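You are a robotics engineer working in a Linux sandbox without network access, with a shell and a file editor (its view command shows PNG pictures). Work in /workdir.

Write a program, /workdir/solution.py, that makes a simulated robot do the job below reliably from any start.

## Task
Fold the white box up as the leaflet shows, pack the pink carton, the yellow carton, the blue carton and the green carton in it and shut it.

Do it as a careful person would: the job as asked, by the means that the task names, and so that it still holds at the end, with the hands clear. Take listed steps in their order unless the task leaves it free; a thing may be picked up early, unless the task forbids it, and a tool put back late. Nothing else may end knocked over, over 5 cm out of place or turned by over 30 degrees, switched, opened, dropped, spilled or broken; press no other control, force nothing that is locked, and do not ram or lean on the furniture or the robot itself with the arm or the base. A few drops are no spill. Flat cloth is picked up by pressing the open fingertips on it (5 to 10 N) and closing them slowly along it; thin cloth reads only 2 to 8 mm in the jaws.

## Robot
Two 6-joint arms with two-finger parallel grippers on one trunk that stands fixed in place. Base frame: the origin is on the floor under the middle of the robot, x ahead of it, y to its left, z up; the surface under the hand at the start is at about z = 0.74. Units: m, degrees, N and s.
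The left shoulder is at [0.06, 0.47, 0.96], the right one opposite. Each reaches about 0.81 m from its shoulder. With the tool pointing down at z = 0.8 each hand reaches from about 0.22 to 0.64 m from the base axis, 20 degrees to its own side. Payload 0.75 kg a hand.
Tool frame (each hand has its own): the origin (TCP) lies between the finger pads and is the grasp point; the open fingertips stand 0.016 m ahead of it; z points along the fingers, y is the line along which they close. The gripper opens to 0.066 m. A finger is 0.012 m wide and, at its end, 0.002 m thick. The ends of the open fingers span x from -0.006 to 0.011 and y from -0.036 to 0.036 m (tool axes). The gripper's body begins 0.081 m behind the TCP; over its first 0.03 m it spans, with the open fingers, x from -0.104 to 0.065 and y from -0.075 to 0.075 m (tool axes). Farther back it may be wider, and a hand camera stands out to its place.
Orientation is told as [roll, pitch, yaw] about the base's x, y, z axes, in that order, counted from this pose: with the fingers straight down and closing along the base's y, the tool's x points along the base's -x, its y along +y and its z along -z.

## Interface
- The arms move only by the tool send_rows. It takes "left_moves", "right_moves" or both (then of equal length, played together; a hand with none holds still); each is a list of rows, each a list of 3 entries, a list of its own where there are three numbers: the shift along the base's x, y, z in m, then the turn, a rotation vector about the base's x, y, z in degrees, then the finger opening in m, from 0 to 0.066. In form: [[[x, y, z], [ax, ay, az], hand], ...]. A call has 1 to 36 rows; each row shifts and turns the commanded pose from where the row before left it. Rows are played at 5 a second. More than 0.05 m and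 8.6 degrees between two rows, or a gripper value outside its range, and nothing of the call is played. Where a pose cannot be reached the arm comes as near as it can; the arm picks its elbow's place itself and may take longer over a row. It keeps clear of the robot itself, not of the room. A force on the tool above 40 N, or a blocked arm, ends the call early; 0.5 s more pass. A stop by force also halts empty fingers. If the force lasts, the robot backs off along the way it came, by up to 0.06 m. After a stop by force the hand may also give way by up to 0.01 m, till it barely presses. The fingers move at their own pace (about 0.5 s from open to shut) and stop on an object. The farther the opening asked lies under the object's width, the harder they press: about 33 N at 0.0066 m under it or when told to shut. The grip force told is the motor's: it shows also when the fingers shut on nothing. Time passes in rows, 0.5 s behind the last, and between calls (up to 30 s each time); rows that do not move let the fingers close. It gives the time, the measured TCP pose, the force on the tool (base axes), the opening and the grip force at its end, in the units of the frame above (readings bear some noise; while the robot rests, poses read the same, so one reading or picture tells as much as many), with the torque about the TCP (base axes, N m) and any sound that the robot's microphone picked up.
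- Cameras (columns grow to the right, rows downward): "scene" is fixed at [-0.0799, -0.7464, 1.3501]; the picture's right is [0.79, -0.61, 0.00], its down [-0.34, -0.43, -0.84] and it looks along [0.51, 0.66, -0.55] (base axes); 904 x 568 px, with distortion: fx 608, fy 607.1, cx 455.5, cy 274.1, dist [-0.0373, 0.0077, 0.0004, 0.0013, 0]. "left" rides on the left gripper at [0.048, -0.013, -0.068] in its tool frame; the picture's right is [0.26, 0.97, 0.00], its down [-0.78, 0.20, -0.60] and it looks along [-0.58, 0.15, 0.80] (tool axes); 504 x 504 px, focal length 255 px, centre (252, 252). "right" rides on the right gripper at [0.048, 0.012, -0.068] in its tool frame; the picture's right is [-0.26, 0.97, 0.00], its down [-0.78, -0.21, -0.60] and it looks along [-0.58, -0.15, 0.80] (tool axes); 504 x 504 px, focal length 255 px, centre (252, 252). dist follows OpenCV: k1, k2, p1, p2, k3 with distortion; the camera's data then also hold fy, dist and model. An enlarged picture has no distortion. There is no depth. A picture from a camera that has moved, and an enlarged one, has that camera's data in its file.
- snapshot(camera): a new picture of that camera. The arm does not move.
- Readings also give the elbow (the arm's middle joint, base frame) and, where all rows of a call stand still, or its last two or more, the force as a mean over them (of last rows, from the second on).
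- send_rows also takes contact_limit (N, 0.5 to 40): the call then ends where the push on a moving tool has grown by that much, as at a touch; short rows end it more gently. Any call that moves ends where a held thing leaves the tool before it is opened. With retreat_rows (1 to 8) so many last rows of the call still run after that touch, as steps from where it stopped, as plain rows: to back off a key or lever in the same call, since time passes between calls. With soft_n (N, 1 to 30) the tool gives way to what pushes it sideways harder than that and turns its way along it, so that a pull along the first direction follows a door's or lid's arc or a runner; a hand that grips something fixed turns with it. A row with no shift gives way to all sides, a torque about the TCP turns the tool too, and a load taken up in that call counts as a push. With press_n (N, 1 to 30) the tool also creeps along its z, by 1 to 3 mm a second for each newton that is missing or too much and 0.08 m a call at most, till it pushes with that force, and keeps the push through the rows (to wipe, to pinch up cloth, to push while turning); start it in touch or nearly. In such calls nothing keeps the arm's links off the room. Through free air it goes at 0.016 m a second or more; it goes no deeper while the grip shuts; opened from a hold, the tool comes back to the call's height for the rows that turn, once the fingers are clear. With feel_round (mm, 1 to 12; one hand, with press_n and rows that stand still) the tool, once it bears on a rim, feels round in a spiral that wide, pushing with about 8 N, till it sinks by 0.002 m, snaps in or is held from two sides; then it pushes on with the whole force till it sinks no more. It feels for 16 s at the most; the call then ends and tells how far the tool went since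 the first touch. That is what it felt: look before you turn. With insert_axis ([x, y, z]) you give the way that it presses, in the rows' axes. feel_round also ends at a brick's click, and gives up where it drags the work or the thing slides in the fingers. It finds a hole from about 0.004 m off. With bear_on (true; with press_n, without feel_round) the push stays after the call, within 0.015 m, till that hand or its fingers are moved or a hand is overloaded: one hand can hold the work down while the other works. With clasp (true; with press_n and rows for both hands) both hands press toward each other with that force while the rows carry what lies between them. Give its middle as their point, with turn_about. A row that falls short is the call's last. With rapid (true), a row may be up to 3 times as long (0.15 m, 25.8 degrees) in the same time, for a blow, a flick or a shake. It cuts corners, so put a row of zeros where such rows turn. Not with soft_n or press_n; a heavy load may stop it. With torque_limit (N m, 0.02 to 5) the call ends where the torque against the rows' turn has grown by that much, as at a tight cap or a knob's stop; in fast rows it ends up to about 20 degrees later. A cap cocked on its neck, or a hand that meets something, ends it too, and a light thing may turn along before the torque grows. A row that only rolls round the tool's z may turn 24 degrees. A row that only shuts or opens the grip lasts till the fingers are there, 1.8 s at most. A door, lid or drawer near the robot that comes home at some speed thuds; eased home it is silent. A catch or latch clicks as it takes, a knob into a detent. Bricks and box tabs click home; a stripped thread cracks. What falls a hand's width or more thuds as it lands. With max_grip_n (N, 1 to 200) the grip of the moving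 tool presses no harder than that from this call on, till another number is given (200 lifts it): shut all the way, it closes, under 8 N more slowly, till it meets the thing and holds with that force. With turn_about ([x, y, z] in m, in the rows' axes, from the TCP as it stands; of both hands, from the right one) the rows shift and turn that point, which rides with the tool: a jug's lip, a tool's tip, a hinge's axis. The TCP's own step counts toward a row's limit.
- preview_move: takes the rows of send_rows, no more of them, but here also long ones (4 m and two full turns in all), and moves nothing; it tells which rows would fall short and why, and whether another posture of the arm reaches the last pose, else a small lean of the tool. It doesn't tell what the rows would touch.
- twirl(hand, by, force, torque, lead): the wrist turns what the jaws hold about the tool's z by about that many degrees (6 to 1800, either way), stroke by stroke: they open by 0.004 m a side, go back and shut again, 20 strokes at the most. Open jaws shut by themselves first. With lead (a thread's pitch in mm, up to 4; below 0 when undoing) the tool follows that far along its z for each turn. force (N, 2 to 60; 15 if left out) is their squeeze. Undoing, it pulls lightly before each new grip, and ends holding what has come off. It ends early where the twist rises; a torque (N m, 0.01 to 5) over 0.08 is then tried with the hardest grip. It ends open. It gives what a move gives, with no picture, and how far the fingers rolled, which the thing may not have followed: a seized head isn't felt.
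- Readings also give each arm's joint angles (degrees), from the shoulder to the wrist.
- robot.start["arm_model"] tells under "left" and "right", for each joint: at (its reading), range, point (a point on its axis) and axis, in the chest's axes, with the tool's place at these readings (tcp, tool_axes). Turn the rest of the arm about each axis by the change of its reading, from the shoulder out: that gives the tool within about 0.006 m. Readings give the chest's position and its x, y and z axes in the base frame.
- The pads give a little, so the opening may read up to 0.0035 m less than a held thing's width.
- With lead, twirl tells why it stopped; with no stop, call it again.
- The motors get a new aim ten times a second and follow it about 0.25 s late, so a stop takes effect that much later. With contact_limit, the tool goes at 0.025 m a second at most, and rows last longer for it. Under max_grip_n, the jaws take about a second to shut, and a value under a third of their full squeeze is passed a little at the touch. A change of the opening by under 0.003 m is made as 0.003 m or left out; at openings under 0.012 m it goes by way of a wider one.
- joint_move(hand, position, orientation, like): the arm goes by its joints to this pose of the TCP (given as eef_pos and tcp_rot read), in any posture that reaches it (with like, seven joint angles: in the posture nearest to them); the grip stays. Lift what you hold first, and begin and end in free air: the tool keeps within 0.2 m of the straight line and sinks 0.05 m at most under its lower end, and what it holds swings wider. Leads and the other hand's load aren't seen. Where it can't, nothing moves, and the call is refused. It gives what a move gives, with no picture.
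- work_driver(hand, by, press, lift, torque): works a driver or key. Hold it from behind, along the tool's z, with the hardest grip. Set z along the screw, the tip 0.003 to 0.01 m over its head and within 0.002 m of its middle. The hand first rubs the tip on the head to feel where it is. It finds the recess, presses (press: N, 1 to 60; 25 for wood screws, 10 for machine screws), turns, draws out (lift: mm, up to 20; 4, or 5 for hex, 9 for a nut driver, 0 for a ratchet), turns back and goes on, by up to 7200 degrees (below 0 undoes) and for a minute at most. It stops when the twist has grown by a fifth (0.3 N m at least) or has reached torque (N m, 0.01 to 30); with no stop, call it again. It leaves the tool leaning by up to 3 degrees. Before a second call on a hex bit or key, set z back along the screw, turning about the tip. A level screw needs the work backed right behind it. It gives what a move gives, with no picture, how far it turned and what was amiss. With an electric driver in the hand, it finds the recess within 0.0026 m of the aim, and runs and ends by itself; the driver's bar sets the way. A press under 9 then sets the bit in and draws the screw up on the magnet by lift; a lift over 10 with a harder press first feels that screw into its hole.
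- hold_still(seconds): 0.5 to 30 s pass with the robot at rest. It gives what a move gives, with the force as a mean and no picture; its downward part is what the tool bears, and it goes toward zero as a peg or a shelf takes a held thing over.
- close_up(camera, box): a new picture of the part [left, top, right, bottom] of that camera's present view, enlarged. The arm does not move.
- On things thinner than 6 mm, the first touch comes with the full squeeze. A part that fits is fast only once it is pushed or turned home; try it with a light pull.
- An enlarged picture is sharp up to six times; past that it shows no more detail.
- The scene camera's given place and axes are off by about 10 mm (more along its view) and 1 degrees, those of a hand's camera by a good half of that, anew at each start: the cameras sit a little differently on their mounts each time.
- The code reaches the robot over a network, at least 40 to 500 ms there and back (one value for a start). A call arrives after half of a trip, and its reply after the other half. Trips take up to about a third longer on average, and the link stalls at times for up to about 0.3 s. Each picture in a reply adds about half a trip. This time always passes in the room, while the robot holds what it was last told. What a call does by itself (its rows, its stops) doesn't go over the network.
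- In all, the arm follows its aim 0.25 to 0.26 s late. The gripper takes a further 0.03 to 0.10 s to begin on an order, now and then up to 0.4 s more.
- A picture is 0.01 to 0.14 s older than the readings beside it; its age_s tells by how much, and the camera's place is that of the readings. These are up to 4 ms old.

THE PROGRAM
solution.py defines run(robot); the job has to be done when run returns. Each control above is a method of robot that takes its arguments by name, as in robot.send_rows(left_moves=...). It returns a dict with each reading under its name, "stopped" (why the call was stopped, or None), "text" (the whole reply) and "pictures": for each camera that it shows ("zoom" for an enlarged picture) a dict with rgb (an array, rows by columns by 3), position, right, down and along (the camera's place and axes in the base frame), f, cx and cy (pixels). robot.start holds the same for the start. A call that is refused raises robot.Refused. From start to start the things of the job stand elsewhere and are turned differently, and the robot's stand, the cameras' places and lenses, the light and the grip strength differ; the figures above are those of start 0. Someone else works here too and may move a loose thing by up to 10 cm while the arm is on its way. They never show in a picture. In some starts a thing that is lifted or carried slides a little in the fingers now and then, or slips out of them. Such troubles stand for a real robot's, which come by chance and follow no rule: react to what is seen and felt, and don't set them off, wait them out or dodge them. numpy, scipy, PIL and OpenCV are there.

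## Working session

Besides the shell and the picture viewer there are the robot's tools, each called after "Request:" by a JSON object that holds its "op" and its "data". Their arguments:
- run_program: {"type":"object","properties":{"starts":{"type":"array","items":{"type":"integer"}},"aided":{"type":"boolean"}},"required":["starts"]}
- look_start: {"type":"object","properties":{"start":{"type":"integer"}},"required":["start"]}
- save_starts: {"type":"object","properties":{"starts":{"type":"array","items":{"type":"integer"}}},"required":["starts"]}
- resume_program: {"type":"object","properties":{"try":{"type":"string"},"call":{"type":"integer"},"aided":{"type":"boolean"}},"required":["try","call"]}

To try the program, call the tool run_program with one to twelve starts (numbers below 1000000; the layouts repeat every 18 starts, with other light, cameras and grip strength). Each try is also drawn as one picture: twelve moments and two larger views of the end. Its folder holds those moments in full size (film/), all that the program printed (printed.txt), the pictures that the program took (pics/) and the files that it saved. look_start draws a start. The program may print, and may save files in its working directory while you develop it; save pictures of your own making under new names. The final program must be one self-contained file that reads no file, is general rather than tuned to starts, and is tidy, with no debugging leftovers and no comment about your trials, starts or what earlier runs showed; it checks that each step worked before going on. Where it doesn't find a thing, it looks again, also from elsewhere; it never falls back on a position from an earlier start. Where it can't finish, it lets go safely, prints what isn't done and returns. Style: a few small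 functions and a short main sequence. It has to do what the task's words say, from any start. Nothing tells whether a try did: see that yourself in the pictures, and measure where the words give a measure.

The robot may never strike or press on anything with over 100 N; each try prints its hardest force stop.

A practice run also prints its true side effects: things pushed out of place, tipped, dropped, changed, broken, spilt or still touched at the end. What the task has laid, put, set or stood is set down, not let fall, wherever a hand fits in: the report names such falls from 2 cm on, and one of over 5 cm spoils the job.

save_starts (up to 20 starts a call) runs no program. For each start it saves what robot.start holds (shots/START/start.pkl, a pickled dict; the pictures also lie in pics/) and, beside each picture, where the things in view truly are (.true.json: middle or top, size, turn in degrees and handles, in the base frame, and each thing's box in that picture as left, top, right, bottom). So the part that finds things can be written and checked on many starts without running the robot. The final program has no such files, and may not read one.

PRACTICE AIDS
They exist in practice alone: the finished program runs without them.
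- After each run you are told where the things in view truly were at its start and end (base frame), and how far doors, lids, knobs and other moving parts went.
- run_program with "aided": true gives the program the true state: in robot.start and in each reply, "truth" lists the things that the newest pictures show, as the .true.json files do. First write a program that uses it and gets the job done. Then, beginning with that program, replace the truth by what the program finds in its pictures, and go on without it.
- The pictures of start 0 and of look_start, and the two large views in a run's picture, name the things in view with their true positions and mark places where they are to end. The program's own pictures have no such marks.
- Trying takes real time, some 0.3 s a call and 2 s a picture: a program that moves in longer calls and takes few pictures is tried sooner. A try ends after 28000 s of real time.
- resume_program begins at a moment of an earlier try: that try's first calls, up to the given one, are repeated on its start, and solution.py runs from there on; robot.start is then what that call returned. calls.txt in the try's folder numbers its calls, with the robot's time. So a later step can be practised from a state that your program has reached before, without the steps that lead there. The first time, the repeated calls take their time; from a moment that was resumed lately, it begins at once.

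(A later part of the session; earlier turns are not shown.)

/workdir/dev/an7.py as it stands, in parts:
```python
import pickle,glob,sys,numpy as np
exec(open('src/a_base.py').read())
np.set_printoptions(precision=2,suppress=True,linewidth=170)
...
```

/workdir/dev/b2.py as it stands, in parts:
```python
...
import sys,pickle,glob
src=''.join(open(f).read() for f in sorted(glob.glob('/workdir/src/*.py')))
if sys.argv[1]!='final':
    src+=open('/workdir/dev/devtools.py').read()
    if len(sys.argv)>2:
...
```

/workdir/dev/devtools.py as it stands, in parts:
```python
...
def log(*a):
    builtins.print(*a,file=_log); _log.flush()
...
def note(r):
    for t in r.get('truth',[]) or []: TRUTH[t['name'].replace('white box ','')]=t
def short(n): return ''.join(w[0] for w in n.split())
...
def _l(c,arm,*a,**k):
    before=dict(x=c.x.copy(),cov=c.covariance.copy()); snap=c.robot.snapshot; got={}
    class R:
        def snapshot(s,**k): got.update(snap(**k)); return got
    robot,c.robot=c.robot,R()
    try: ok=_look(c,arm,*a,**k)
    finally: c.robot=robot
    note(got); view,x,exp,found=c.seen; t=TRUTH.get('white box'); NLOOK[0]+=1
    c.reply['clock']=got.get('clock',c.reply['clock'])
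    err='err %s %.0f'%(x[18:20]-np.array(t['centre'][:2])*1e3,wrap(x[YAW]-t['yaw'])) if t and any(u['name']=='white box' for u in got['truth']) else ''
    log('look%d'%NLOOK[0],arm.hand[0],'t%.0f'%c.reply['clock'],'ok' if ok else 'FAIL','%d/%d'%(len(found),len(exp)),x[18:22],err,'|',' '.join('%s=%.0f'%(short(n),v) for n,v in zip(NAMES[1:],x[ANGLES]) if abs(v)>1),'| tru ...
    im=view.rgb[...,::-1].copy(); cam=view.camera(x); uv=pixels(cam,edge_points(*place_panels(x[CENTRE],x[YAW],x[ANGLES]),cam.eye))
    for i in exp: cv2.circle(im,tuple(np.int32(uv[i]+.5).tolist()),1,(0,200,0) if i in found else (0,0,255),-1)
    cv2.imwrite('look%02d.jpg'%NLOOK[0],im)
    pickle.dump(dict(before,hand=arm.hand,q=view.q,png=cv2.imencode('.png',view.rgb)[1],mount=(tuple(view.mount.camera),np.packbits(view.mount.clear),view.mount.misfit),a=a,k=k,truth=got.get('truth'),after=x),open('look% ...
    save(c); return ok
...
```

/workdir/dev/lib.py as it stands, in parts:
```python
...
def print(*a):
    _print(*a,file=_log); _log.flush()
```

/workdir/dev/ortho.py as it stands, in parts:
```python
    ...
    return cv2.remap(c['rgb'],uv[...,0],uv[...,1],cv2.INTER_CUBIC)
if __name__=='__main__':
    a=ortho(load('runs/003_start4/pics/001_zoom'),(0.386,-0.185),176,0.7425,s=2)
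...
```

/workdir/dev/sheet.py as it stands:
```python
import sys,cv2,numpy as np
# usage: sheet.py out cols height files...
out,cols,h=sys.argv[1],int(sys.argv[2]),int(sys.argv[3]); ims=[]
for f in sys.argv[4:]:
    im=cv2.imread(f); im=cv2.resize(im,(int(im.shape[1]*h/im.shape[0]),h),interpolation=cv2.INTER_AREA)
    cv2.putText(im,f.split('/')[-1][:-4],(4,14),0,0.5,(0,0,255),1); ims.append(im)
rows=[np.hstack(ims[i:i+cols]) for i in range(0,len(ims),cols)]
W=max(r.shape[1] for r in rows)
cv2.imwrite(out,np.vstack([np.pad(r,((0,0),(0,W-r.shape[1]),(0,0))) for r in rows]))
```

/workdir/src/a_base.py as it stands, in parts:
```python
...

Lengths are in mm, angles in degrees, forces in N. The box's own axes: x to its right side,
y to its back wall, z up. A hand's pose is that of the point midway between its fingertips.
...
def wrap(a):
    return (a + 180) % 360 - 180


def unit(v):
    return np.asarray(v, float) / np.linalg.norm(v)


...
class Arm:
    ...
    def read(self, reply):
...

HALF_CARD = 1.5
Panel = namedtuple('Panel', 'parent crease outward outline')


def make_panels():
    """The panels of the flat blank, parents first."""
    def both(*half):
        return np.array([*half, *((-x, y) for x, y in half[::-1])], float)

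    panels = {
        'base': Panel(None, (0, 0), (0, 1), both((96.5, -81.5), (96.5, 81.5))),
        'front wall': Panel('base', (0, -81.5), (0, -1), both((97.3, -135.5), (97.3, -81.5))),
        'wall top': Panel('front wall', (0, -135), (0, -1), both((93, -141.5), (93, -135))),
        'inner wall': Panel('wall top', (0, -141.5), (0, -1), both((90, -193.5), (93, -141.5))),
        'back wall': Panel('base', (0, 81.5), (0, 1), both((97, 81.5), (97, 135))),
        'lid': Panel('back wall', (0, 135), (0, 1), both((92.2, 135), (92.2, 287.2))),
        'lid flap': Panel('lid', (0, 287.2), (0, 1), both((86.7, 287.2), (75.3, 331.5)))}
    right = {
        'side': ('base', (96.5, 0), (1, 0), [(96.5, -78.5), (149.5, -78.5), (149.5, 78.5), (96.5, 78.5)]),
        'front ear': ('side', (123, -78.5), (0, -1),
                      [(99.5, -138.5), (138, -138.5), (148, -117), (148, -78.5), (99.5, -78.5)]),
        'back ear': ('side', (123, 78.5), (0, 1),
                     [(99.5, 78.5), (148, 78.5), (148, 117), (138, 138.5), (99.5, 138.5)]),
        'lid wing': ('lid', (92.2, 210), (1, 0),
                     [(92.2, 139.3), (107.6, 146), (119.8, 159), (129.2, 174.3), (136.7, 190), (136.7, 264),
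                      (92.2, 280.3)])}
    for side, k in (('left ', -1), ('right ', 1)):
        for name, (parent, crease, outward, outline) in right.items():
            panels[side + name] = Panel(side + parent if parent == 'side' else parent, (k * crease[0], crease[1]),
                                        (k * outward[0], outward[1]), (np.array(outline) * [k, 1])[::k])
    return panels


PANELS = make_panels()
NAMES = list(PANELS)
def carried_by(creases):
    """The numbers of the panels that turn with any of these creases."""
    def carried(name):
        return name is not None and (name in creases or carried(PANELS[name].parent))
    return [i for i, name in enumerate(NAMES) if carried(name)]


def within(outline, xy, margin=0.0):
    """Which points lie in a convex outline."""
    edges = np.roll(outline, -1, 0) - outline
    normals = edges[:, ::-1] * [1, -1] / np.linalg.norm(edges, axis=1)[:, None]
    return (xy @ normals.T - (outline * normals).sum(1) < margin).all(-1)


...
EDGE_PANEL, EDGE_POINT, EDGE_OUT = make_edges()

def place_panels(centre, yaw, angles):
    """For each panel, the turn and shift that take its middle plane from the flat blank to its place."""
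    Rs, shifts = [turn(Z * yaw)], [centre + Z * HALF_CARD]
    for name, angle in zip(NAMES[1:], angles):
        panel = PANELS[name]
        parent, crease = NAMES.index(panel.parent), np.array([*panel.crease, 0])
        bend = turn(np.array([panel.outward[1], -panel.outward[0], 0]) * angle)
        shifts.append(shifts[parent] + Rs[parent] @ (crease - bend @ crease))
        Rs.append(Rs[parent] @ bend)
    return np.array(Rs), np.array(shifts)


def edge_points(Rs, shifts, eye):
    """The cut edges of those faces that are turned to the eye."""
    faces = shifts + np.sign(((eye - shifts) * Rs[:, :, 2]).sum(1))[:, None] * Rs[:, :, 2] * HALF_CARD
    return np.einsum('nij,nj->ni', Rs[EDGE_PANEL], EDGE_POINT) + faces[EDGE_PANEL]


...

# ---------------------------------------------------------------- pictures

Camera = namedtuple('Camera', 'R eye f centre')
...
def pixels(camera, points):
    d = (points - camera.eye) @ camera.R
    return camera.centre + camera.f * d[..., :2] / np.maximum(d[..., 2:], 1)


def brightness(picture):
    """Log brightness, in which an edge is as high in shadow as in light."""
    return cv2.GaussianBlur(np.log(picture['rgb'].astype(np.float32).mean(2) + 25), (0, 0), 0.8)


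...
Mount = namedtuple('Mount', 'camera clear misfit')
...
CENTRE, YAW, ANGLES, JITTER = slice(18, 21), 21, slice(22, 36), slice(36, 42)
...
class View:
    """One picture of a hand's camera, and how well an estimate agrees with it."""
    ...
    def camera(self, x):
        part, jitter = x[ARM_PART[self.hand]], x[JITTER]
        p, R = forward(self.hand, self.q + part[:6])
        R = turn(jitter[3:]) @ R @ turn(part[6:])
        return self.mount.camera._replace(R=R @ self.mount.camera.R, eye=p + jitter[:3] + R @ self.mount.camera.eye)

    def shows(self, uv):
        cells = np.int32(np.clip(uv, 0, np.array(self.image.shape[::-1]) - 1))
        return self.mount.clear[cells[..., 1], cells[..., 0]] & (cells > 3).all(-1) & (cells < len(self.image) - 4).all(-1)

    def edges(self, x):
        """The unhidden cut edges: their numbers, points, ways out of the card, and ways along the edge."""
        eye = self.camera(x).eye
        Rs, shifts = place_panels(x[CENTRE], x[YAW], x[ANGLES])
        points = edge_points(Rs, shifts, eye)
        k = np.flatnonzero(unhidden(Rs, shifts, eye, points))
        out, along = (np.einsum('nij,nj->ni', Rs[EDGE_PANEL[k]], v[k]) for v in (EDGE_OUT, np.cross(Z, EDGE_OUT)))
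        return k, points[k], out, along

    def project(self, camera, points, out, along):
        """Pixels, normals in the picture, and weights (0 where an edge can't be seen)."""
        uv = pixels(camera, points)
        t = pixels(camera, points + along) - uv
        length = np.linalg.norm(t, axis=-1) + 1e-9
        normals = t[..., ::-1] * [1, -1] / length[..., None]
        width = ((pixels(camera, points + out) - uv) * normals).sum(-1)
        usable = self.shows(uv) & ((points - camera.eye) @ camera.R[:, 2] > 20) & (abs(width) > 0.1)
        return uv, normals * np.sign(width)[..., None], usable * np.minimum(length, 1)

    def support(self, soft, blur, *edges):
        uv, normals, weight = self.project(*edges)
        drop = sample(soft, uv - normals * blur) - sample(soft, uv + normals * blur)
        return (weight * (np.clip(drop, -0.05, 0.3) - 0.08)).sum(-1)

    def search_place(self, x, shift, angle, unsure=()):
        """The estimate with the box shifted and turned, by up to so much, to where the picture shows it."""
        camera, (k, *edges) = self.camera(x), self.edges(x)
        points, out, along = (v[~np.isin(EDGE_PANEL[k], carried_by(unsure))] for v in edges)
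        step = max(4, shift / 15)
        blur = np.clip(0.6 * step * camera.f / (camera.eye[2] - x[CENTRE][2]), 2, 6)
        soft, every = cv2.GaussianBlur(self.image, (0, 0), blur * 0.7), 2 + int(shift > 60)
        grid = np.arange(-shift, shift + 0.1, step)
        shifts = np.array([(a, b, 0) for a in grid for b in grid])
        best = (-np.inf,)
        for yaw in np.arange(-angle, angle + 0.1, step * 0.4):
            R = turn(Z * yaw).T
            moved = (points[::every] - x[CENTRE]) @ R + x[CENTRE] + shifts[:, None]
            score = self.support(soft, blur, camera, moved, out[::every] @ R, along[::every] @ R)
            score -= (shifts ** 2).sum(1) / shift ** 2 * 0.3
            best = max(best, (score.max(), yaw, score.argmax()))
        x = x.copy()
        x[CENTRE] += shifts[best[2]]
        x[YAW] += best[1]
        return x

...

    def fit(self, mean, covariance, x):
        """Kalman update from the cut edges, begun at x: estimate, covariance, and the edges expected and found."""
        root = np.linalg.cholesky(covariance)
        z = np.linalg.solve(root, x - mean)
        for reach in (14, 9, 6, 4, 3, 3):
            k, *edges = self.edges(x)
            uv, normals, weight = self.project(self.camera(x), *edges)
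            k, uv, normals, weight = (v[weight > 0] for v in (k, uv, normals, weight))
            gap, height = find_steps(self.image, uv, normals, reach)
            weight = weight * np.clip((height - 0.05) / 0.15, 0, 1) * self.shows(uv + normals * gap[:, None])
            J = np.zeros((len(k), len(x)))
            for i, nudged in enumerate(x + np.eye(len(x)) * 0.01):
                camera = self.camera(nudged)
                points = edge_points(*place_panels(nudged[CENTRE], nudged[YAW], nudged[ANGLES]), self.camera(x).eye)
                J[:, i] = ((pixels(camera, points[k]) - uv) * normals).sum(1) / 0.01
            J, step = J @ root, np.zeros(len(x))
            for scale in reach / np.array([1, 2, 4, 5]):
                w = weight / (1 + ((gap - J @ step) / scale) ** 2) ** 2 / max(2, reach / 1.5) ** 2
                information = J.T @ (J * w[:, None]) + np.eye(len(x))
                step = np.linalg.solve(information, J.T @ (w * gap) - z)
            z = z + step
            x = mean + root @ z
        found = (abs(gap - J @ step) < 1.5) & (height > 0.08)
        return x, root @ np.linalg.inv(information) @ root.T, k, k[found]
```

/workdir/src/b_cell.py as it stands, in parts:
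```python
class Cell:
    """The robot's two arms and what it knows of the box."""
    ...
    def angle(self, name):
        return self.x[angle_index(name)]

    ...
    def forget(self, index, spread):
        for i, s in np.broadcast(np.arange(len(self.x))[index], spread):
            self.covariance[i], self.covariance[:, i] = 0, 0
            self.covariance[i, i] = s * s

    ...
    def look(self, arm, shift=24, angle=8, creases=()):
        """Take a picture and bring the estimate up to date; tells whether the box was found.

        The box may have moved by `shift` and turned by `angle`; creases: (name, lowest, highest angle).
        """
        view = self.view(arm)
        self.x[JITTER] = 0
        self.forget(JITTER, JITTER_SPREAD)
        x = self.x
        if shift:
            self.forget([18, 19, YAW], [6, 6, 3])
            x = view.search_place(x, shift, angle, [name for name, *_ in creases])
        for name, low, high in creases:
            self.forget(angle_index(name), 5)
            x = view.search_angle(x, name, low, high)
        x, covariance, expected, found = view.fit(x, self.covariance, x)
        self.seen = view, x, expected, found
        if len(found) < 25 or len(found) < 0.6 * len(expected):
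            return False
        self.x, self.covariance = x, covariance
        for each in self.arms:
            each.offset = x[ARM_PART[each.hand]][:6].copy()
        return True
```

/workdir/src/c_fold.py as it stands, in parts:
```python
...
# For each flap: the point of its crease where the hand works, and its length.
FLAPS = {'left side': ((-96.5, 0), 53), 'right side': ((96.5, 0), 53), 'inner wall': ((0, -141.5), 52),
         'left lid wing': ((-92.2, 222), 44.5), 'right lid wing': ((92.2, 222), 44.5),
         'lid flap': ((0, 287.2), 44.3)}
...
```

View /workdir/pics/s.png

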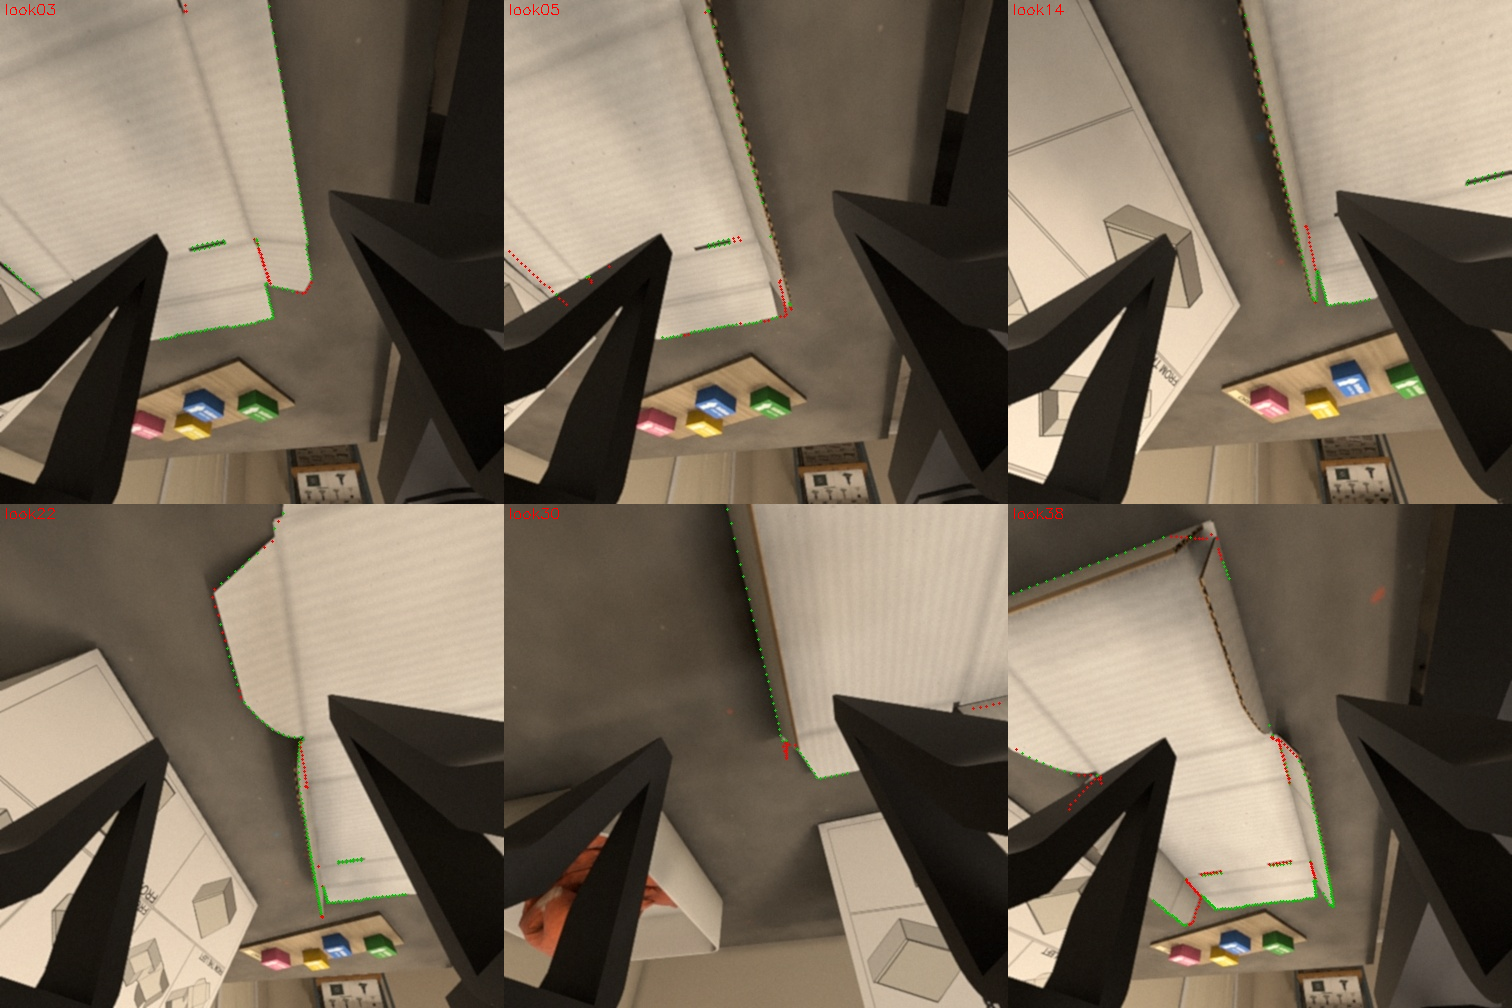

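```bash
cd /workdir && cp -r src dev/src_bak1 && python3 - <<'EOF'
import re
s=open('src/a_base.py').read()
a=s.index('def within(outline'); b=s.index('def place_panels')
s=s[:a]+'''def bounds(outline):
    """The planes round a panel, its two faces first: their outward normals and their distances."""
    sides = np.roll(outline, -1, 0) - outline
    normals = sides[:, ::-1] * [1, -1] / np.linalg.norm(sides, axis=1)[:, None]
    return np.vstack([Z, -Z, np.insert(normals, 2, 0, 1)]), np.r_[HALF_CARD, HALF_CARD, (outline * normals).sum(1)]


BOUNDS = [bounds(panel.outline) for panel in PANELS.values()]


def on_blank(xy):
    return any((normals[2:, :2] @ xy < distances[2:]).all() for normals, distances in BOUNDS)


def make_rims():
    """Points along the rims of all panels' faces: their panel, their place in the blank, and the rim's direction."""
    rows = [[0, k * x, y, HALF_CARD, 1, 0, 0] for k in (1, -1) for x in range(38, 70, 5) for y in SLOT_Y]
    for i, (name, panel) in enumerate(PANELS.items()):
        for a, b in zip(panel.outline, np.roll(panel.outline, -1, 0)):
            count = int(np.linalg.norm(b - a) / 5)
            for p in a + (b - a) * (np.arange(count)[:, None] + 0.5) / max(count, 1):
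                if not (name == 'inner wall' and p[1] < -193 and SLOT_X[0] - 2 < abs(p[0]) < SLOT_X[1] + 2):
                    rows += [[i, *p, z, *unit(b - a), 0] for z in (HALF_CARD, -HALF_CARD)]
    rows = np.array(rows)
    return rows[:, 0].astype(int), rows[:, 1:4], rows[:, 4:]


RIM_PANEL, RIM_POINT, RIM_ALONG = make_rims()
# For each plane round each panel, whether it is white: faces and folds are, cut edges are brown.
WHITE = [np.array([True, True, *(on_blank((a + b) / 2 + n[:2]) for a, b, n in
                                 zip(panel.outline, np.roll(panel.outline, -1, 0), normals[2:]))])
         for panel, (normals, _) in zip(PANELS.values(), BOUNDS)]


'''+s[b:]
a=s.index('def edge_points'); b=s.index('# ---------------------------------------------------------------- pictures')
s=s[:a]+'''def rim_points(Rs, shifts, k):
    return np.einsum('nij,nj->ni', Rs[RIM_PANEL[k]], RIM_POINT[k]) + shifts[RIM_PANEL[k]]


def looks_white(Rs, shifts, eye, points):
    """For the rays from the eye through these points, 1 where they first meet white card, else 0."""
    nearest, white = np.full(len(points), np.inf), np.zeros(len(points), int)
    for i, (normals, distances) in enumerate(BOUNDS):
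        start, rays = (eye - shifts[i]) @ Rs[i], (points - eye) @ Rs[i]
        slope = normals @ rays.T + 1e-12
        t = (distances - normals @ start)[:, None] / slope
        entering = np.where(slope < 0, t, 0)
        enter = entering.max(0)
        k = np.flatnonzero((enter > 0) & (enter < np.minimum(nearest, np.where(slope > 0, t, np.inf).min(0))))
        nearest[k], white[k] = enter[k], WHITE[i][entering[:, k].argmax(0)]
        if i == 0:
            x, y, _ = (start + rays[k] * enter[k, None]).T
            white[k[(SLOT_X[0] < abs(x)) & (abs(x) < SLOT_X[1]) & (SLOT_Y[0] < y) & (y < SLOT_Y[1])]] = 0
    return white


'''+s[b:]
s=s.replace("HALF_CARD = 1.5\n","HALF_CARD = 1.5\nSLOT_X, SLOT_Y = (35, 71), (-76.5, -72.5)\n")
s=s.replace('''    """Log brightness, in which an edge is as high in shadow as in light."""
    return cv2.GaussianBlur(np.log(picture['rgb'].astype(np.float32).mean(2) + 25), (0, 0), 0.8)''','''    """Log brightness, in which an edge is as high in shadow as in light, and brown is dark."""
    return cv2.GaussianBlur(np.log(picture['rgb'] @ np.float32([0.05, 0.25, 0.7]) + 25), (0, 0), 0.8)''')
a=s.index('    def edges(self, x):'); b=s.index('    def support(')
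s=s[:a]+'''    def edges(self, x):
        """The rims at which white ends: their numbers, points, ways from white to dark, and ways along them."""
        camera, (Rs, shifts) = self.camera(x), place_panels(x[CENTRE], x[YAW], x[ANGLES])
        points = rim_points(Rs, shifts, slice(None))
        along = np.einsum('nij,nj->ni', Rs[RIM_PANEL], RIM_ALONG)
        k = np.flatnonzero((points - camera.eye) @ camera.R[:, 2] > 20)
        k = k[(abs(pixels(camera, points[k]) - camera.centre) < len(self.image) * 0.6).all(1)]
        across = np.cross(along, points - camera.eye)
        across *= (np.linalg.norm(points - camera.eye, axis=1) / camera.f / np.linalg.norm(across, axis=1))[:, None]
        for width in (0.1, 1.3):
            a, b = (looks_white(Rs, shifts, camera.eye, points[k] + across[k] * w) for w in (-width, width))
            across[k] *= (a - b)[:, None]
            k = k[a > b] if width > 1 else k[a != b]
        return k, points[k], across[k], along[k]

    def project(self, camera, points, out, along):
        """Pixels, normals in the picture, and weights (0 where an edge can't be seen)."""
        uv = pixels(camera, points)
        t = pixels(camera, points + along) - uv
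        length = np.linalg.norm(t, axis=-1) + 1e-9
        normals = t[..., ::-1] * [1, -1] / length[..., None]
        width = ((pixels(camera, points + out) - uv) * normals).sum(-1)
        usable = self.shows(uv) & ((points - camera.eye) @ camera.R[:, 2] > 20)
        return uv, normals * np.sign(width)[..., None], usable * np.minimum(length, 1)

'''+s[b:]
s=s.replace("np.isin(EDGE_PANEL[k]","np.isin(RIM_PANEL[k]")
s=s.replace('''                camera = self.camera(nudged)
                points = edge_points(*place_panels(nudged[CENTRE], nudged[YAW], nudged[ANGLES]), self.camera(x).eye)
                J[:, i] = ((pixels(camera, points[k]) - uv) * normals).sum(1) / 0.01''','''                points = rim_points(*place_panels(nudged[CENTRE], nudged[YAW], nudged[ANGLES]), k)
                J[:, i] = ((pixels(self.camera(nudged), points) - uv) * normals).sum(1) / 0.01''')
open('src/a_base.py','w').write(s)
t=open('dev/devtools.py').read()
t=t.replace("edge_points(*place_panels(x[CENTRE],x[YAW],x[ANGLES]),cam.eye)","rim_points(*place_panels(x[CENTRE],x[YAW],x[ANGLES]),slice(None))")
open('dev/devtools.py','w').write(t)
EOF
cat > dev/replay.py <<'EOF'
"""replay.py rundir [first last]: run the saved looks through the present vision"""
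import sys,pickle,glob,time,os
exec(''.join(open(f).read() for f in sorted(glob.glob('/workdir/src/*.py'))))
np.set_printoptions(precision=1,suppress=True,linewidth=200)
def short(n): return ''.join(w[0] for w in n.split())
def load(f):
    d=pickle.load(open(f,'rb'))
    class A: hand=d['hand']; q=d['q']
    m=d['mount']; mount=Mount(Camera(*m[0]),np.unpackbits(m[1]).reshape(504,504)>0,m[2])
    d['view']=View(A,{'rgb':cv2.imdecode(d['png'],1)},mount)
    d['T']={t['name'].replace('white box ',''):t for t in d['truth'] or []}
    return d
def draw(view,x,exp,found,name):
    im=view.rgb[...,::-1].copy(); uv=pixels(view.camera(x),rim_points(*place_panels(x[CENTRE],x[YAW],x[ANGLES]),slice(None)))
    for i in exp: cv2.circle(im,tuple(np.int32(uv[i]+.5).tolist()),1,(0,200,0) if i in found else (0,0,255),-1)
    cv2.imwrite(name,im)
def report(n,ok,c,d,t0):
    view,x,exp,found=c.seen; t=d['T'].get('white box')
    err='err %s %.0f'%(x[18:20]-np.array(t['centre'][:2])*1e3,wrap(x[YAW]-t['yaw'])) if t else ''
    print(n,'ok' if ok else 'FAIL','%d/%d'%(len(found),len(exp)),err,'|',' '.join('%s=%.0f(%s)'%(short(n),v,'%.0f'%d['T'][n]['now'] if 'now' in d['T'].get(n,{}) else '') for n,v in zip(NAMES[1:],x[ANGLES]) if abs(v)>1 or abs(d['T'].get(n,{}).get('now',0))>2),'%.1fs'%(time.time()-t0))
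    os.makedirs('/workdir/pics/rp',exist_ok=True); draw(view,x,exp,found,'/workdir/pics/rp/%s.jpg'%n)
def cell_of(d):
    c=Cell.__new__(Cell); c.x,c.covariance=d['x'].copy(),d['cov'].copy(); c.arms=[]; return c
if __name__=='__main__':
    fs=sorted(glob.glob(sys.argv[1]+'/look*.pkl'))
    if len(sys.argv)>2: fs=fs[int(sys.argv[2])-1:int(sys.argv[3])]
    for f in fs:
        d=load(f); c=cell_of(d); c.view=lambda arm:d['view']; t0=time.time()
        ok=c.look(None,*d['a'],**d['k']); report(os.path.basename(f)[4:-4],ok,c,d,t0)
EOF
cat > dev/rp32.py <<'EOF'
import sys; sys.argv=['']; __name__='x'
exec(open('/workdir/dev/replay.py').read())
fs=sorted(glob.glob('/workdir/runs/032_start15/look*.pkl'))
c=None; active=['right side']*8+['left side']*6+['left lid wing']*8+['lid flap']*10+['right lid wing']*8
for f,name in zip(fs,active):
    d=load(f); c=c or cell_of(d); c.view=lambda arm:d['view']; t0=time.time()
    if d['k'].get('shift')==0: ok=c.look(None,0)
    else:
        a=c.angle(name); ok=c.look(None,16,5,[(name,max(a-6,0),min(a+60,115))])
    report(os.path.basename(f)[4:-4],ok,c,d,t0)
EOF
python3 dev/rp32.py
```

```text
01 ok 108/108 err [-1.7  1.2] 0 |  0.1s
02 ok 130/162 err [-0.5  1.3] 0 | rs=6(18) 0.3s
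03 ok 100/104 err [-4.   0.5] -0 | rs=32(28) 0.3s
04 ok 102/110 err [-3.6  1.8] 0 | rs=40(38) 0.3s
05 ok 104/112 err [-5.5  1.9] -0 | rs=71(69) 0.3s
06 ok 103/111 err [-5.9  2.4] 0 | rs=71(69) 0.2s
07 ok 102/111 err [-6.2  3.4] 0 | rs=70(68) 0.3s
08 ok 103/109 err [-6.3  3.3] 1 | rs=69(68) 0.3s
09 ok 96/96 err [-3.7  4.7] 1 | rs=67(68) 0.1s
10 ok 120/120 err [-3.6  4.7] -0 | ls=13(9) rs=67(68) 0.3s
11 ok 152/163 err [-3.4  6.2] 0 | ls=14(22) rs=67(68) 0.3s
12 ok 92/151 err [-5.6  5.2] 1 | ls=14(31) rs=67(68) 0.3s
13 FAIL 28/95 err [3.5 0.3] -5 | ls=76(72) rs=67(68) 0.3s
14 FAIL 40/87 err [-4.4  0.2] -5 | ls=76(79) rs=67(68) 0.3s
15 FAIL 38/154 err [5.  7.5] -2 | ls=14(79) rs=67(68) 0.1s
16 FAIL 48/167 err [9.2 9.3] -2 | ls=14(79) llw=38(0) rs=67() 0.3s
17 FAIL 44/154 err [6.2 7.7] -2 | ls=14(79) llw=-2(0) rs=67(68) 0.1s
18 FAIL 43/156 err [3.2 8.8] 3 | ls=14(79) llw=60(8) rs=67() 0.3s
19 FAIL 44/154 err [6.5 7.9] -1 | ls=14(79) llw=-1(8) rs=67(68) 0.1s
20 FAIL 67/213 err [6.  7.4] -0 | ls=14(78) llw=35(16) rs=67() 0.3s
21 FAIL 35/163 err [20.8  6.4] 1 | ls=14(78) llw=-0(16) rs=67(68) 0.1s
22 FAIL 13/244 err [31.7  1.9] -4 | ls=14(78) llw=10(19) rs=67() 0.3s
23 FAIL 30/68 err [28.2  3.8] 1 | ls=14(78) llw=-4(19) rs=67() 0.1s
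24 FAIL 18/59 err [19.3  8.3] -4 | lf=5(0) ls=14() llw=-0(19) rs=67() 0.2s
25 FAIL 31/69 err [29.3  3. ] 1 | lf=-1(0) ls=14(78) llw=-3(19) rs=67(68) 0.1s
26 FAIL 34/65 err [12.9  3.5] 0 | lf=11(22) ls=14() llw=-4(19) rs=67() 0.2s
27 ok 46/64 err [10.1  6.1] 1 | lf=10(33) ls=14() llw=-1(19) rs=67() 0.2s
28 FAIL 34/59 err [10.6 13. ] 1 | lf=69(82) ls=14() llw=-1(19) rs=67() 0.2s
29 FAIL 15/90 err [8.3 5.6] 1 | lf=12(100) ls=14() llw=-0(19) rs=67() 0.3s
30 FAIL 14/66 err [7.9 5.9] 0 | lf=28(103) ls=14() llw=-0(19) rs=67() 0.2s
31 FAIL 14/68 err [9.6 7. ] 0 | lf=7(104) ls=14() llw=-0(19) rs=67() 0.2s
32 FAIL 12/67 err [4.4 3.7] 2 | lf=4(104) ls=14() llw=-0(19) rs=67() 0.2s
33 ok 153/179 err [-2.   1.5] 1 | lf=10(104) ls=14(78) llw=-0(19) rs=67(68) 0.1s
34 ok 160/211 err [-2.8  1.7] 0 | lf=10(104) ls=14() llw=-0(19) rs=67(68) rlw=27(25) 0.3s
35 ok 164/217 err [-2.6  2.3] 1 | lf=10(104) ls=14(78) llw=-0(19) rs=67(68) rlw=41(43) 0.3s
36 ok 173/226 err [-2.8  1.8] 1 | lf=10(104) ls=14(78) llw=-0(19) rs=67(68) rlw=84(85) 0.3s
37 ok 206/271 err [-3.9  2.7] 1 | lf=10(104) ls=14() llw=-0(19) rs=67(68) rlw=93(94) 0.3s
38 ok 222/281 err [-3.9  4.1] 1 | lf=10(104) ls=14() llw=-0(19) rs=67(68) rlw=100(101) 0.2s
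39 ok 215/268 err [-4.   3.6] 1 | lf=10(104) ls=14() llw=-0(19) rs=67(68) rlw=102(103) 0.2s
40 ok 207/264 err [-3.2  3.6] 0 | lf=10(104) ls=14() llw=-0(19) rs=67(68) rlw=103(103) 0.2s
```

```bash
cd /workdir && d=pics/rp; python3 dev/sheet.py pics/s.png 3 504 $d/02.jpg $d/11.jpg $d/12.jpg
```

```text
(no output)
```

View /workdir/pics/s.png

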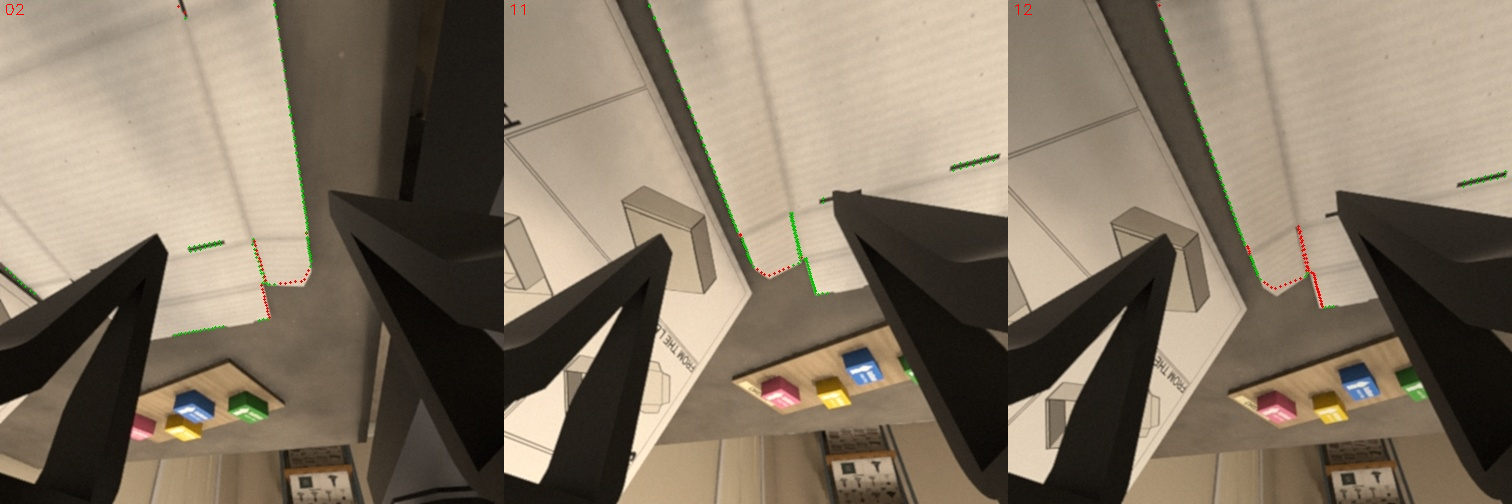

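```bash
cd /workdir && python3 - <<'EOF'
s=open('src/a_base.py').read()
s=s.replace("def edges(self, x):","def edges(self, x, unsure=()):")
s=s.replace("k = np.flatnonzero((points - camera.eye) @ camera.R[:, 2] > 20)","k = np.flatnonzero(((points - camera.eye) @ camera.R[:, 2] > 20) & ~np.isin(RIM_PANEL, carried_by(unsure)))")
s=s.replace('''        camera, (k, *edges) = self.camera(x), self.edges(x)
        points, out, along = (v[~np.isin(RIM_PANEL[k], carried_by(unsure))] for v in edges)
''','''        camera, (_, points, out, along) = self.camera(x), self.edges(x, unsure)
''')
s=s.replace("def fit(self, mean, covariance, x):","def fit(self, mean, covariance, x, unsure=()):")
s=s.replace("k, *edges = self.edges(x)\n","k, *edges = self.edges(x, unsure)\n")
s=s.replace("for width in (0.1, 1.3):","for width in (0.1, 1.6):")
open('src/a_base.py','w').write(s)
s=open('src/b_cell.py').read()
s=s.replace('''        x = self.x
        if shift:
            self.forget([18, 19, YAW], [6, 6, 3])
            x = view.search_place(x, shift, angle, [name for name, *_ in creases])
''','''        x, unsure = self.x, [name for name, *_ in creases]
        if shift:
            self.forget([18, 19, YAW], [6, 6, 3])
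            x = view.search_place(x, shift, angle, unsure)
        if creases:
            x = view.fit(x, self.covariance, x, unsure)[0]
''')
open('src/b_cell.py','w').write(s)
EOF
python3 dev/rp32.py
```

```text
01 ok 108/108 err [-1.7  1.2] 0 |  0.1s
02 ok 115/124 err [-0.7  1.4] 0 | rs=12(18) 0.4s
03 ok 102/103 err [-3.6  0.6] -0 | rs=31(28) 0.4s
04 ok 102/108 err [-3.2  1.9] 0 | rs=39(38) 0.4s
05 ok 103/110 err [-4.4  2. ] 0 | rs=70(69) 0.4s
06 ok 100/107 err [-4.7  2.3] 0 | rs=70(69) 0.3s
07 ok 101/107 err [-5.1  3.2] 0 | rs=69(68) 0.3s
08 ok 101/105 err [-5.3  3.2] 1 | rs=69(68) 0.3s
09 ok 96/96 err [-3.1  4.3] 1 | rs=67(68) 0.1s
10 ok 119/120 err [-3.   4.2] -0 | ls=13(9) rs=67(68) 0.3s
11 ok 153/163 err [-2.8  5.7] 0 | ls=15(22) rs=67(68) 0.4s
12 ok 92/92 err [-1.4  5.1] 1 | ls=33(31) rs=67(68) 0.4s
13 ok 84/86 err [-0.9  5.5] 1 | ls=73(72) rs=67(68) 0.4s
14 ok 82/82 err [-3.   4.6] 1 | ls=79(79) rs=67(68) 0.3s
15 ok 117/129 err [-3.   4.3] 1 | ls=79(79) rs=67(68) 0.1s
16 ok 130/157 err [-2.1  4. ] 0 | ls=79(79) llw=13(0) rs=67() 0.4s
17 ok 83/124 err [-2.4  3.9] 0 | ls=79(79) llw=13(0) rs=67(68) 0.1s
18 ok 151/157 err [-2.1  3.8] 0 | ls=79(79) llw=12(8) rs=67() 0.4s
19 ok 121/128 err [-2.2  4. ] 0 | ls=79(79) llw=8(8) rs=67(68) 0.1s
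20 ok 134/136 err [-2.3  3.9] 1 | ls=79(78) llw=12(16) rs=67() 0.4s
21 ok 121/126 err [-2.5  3.8] 1 | ls=79(78) llw=14(16) rs=67(68) 0.1s
22 ok 138/139 err [-2.4  4.1] 1 | ls=79(78) llw=20(19) rs=67() 0.4s
23 ok 53/55 err [-3.   3.5] 1 | ls=79(78) llw=19(19) rs=67() 0.1s
24 FAIL 27/61 err [-15.8  -3.4] 4 | lf=45(0) ls=79() llw=19(19) rs=67() 0.3s
25 ok 56/56 err [-2.9  2.8] 1 | ls=79(78) llw=19(19) rs=67(68) 0.1s
26 FAIL 34/61 err [-14.1  -2.1] 2 | lf=37(22) ls=79() llw=19(19) rs=67() 0.3s
27 ok 55/57 err [-6.6  1.7] 1 | lf=37(33) ls=79() llw=19(19) rs=67() 0.3s
28 ok 49/50 err [-5.3  2.4] 1 | lf=83(82) ls=79() llw=19(19) rs=67() 0.3s
29 ok 65/76 err [-11.7   0.3] 1 | lf=91(100) ls=79() llw=19(19) rs=67() 0.3s
30 ok 78/80 err [-5.9  2.3] 1 | lf=90(103) ls=79() llw=19(19) rs=67() 0.3s
31 ok 66/75 err [-6.3  1.3] 1 | lf=92(104) ls=79() llw=19(19) rs=67() 0.3s
32 ok 33/44 err [-13.2  -0.2] 2 | lf=91(104) ls=79() llw=19(19) rs=67() 0.2s
33 ok 169/185 err [-5.6  3. ] 1 | lf=88(104) ls=79(78) llw=19(19) rs=67(68) 0.1s
34 ok 192/232 err [-5.5  6.4] 0 | lf=88(104) ls=79() llw=19(19) rs=67(68) rlw=26(25) 0.4s
35 ok 182/239 err [-5.4  7.3] 1 | lf=89(104) ls=79(78) llw=19(19) rs=67(68) rlw=43(43) 0.5s
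36 ok 190/245 err [-5.3  7.3] 1 | lf=89(104) ls=79(78) llw=19(19) rs=67(68) rlw=84(85) 0.5s
37 FAIL 171/286 err [-6.6 14. ] 1 | lf=89(104) ls=79() llw=19(19) rs=67(68) rlw=93(94) 0.4s
38 ok 211/292 err [-6.   8.4] 1 | lf=89(104) ls=79() llw=19(19) rs=67(68) rlw=100(101) 0.4s
39 FAIL 171/287 err [-6.2 13.8] 1 | lf=89(104) ls=79() llw=19(19) rs=67(68) rlw=103(103) 0.3s
40 ok 210/292 err [-4.8  6.9] 0 | lf=89(104) ls=79() llw=19(19) rs=67(68) rlw=103(103) 0.3s
```

```bash
cd /workdir && grep -v look runs/032_start15/log.txt | awk '{t=substr($2,2)+0; if (t>150 && t<320) print}' | cut -c1-120
```

```text
press  t161 o [53.8 -0.4] i [-11.2   2.6] l 2.7 F [-2 -1 20] g 65.1/0 0.1
close  t162 o [53.   0.8] i [-10.9   2.7] l 1.7 F [ 7  3 18] g 64.0/8 1.2
roll   t165 o [46.5 22.1] i [-11.8   3.4] l -17.9 F [ 2  1 14] g 61.2/8 24.8
roll   t168 o [25.7 28.9] i [-9.9  3.7] l -35.4 F [ 1  2 13] g 43.7/0 8.8
sw30   t183 o [46.9 21.9] i [-10.2   3.2] l -18.1 F [-1 -1 27] g 60.1/8 32.4
   STOP t188 stopped in row 3 (right hand): the held thing left the tool; the commanded pose is now the measured one []
sw65   t188 o [37.6 34.7] i [-3.7  4. ] l -36.7 F [-1 -1  2] g 51.5/0 33.6
sw84   t188 o [26.6 26.8] i [-5.   3.9] l -35.8 F [ 3  2 16] g 39.0/0 22.3
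sw101  t189 o [14.4 18.6] i [-5.9  4. ] l -35.6 F [ 5  2 10] g 25.0/0 22.3
sw116  t190 o [ 2.2 10.2] i [-6.6  3.8] l -35.7 F [ 5  2 10] g 10.9/0 22.3
sw156  t191 o [-3.3  6.1] i [-6.4  3.8] l -35.9 F [ 7  2 11] g 3.9/0 22.3
sw49   t207 o [40.6 20.1] i [-9.8  3.6] l -18.2 F [ 5  3 12] g 53.0/6 44.5
sw77   t210 o [25.8 30.8] i [-10.5   4.3] l -36.2 F [ 5  2 17] g 44.9/8 60.1
sw68   t225 o [26.7 17. ] i [-15.7   3.4] l -17.7 F [-3  0 24] g 44.5/4 70.1
sw114  t228 o [-0.6 14.2] i [-15.5   3.6] l -35.5 F [ 1  1 18] g 18.3/0 115.0
sw137  t229 o [-5.8 10.2] i [-14.3   4.1] l -36.0 F [ 4  4 19] g 10.5/4 127.7
sw137  t230 o [-5.8 10.1] i [-14.3   4. ] l -36.0 F [ 4  3 19] g 10.5/4 128.0
sw134  t245 o [-10.8  14.7] i [-44.5   3.7] l -18.1 F [ 0  1 16] g 35.5/6 129.0
sw138  t246 o [-16.6  18. ] i [-44.8   3.7] l -26.9 F [ 2  2 18] g 31.6/4 134.7
sw138  t247 o [-16.8  18.1] i [-45.    3.7] l -27.0 F [ 3  3 17] g 31.6/2 134.7
press  t258 o [46.6 -0.4] i [-18.4   2.7] l 2.7 F [-1 -1 18] g 65.1/0 0.1
close  t260 o [45.4  0.4] i [-17.4   2.7] l 2.0 F [ 6  0 18] g 62.8/8 0.8
roll   t262 o [27.7 12.1] i [-17.8   3. ] l -11.3 F [-3 -1 13] g 46.4/1 0.0
press  t272 o [49.3  0. ] i [-16.2   3.1] l 2.7 F [ 2  0 19] g 65.5/0 0.0
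close  t273 o [44.6  0.4] i [-14.6   2.6] l 2.1 F [ 6  1 17] g 59.3/8 0.9
roll   t276 o [37.6 15.2] i [-18.8   3.2] l -12.0 F [5 0 8] g 57.7/8 19.5
roll   t278 o [20.8 19.5] i [-16.2   3.8] l -23.0 F [2 0 5] g 40.2/0 8.3
press  t288 o [46.8 -0.2] i [-18.2   2.8] l 2.6 F [-1  0 20] g 65.1/0 8.3
close  t290 o [44.6  0.3] i [-16.6   2.7] l 2.2 F [ 4  0 19] g 61.2/8 8.9
roll   t292 o [40.3 15.4] i [-17.7   3.1] l -12.0 F [ 5  0 10] g 59.3/8 29.0
roll   t294 o [22.6 20.3] i [-16.1   3.8] l -23.1 F [ 1 -1  4] g 42.1/0 16.4
press  t305 o [46.4 -0.2] i [-19.1   2.6] l 2.5 F [ 1 -1 20] g 65.5/0 16.4
close  t306 o [41.3  0.6] i [-18.3   2.7] l 2.0 F [ 2  0 20] g 59.7/8 17.1
roll   t308 o [33.8 14.3] i [-17.6   3.4] l -12.0 F [3 1 6] g 52.6/3 35.6
roll   t310 o [20.3 20.1] i [-17.3   3.8] l -23.6 F [ 6 -1  8] g 41.0/8 41.0
```

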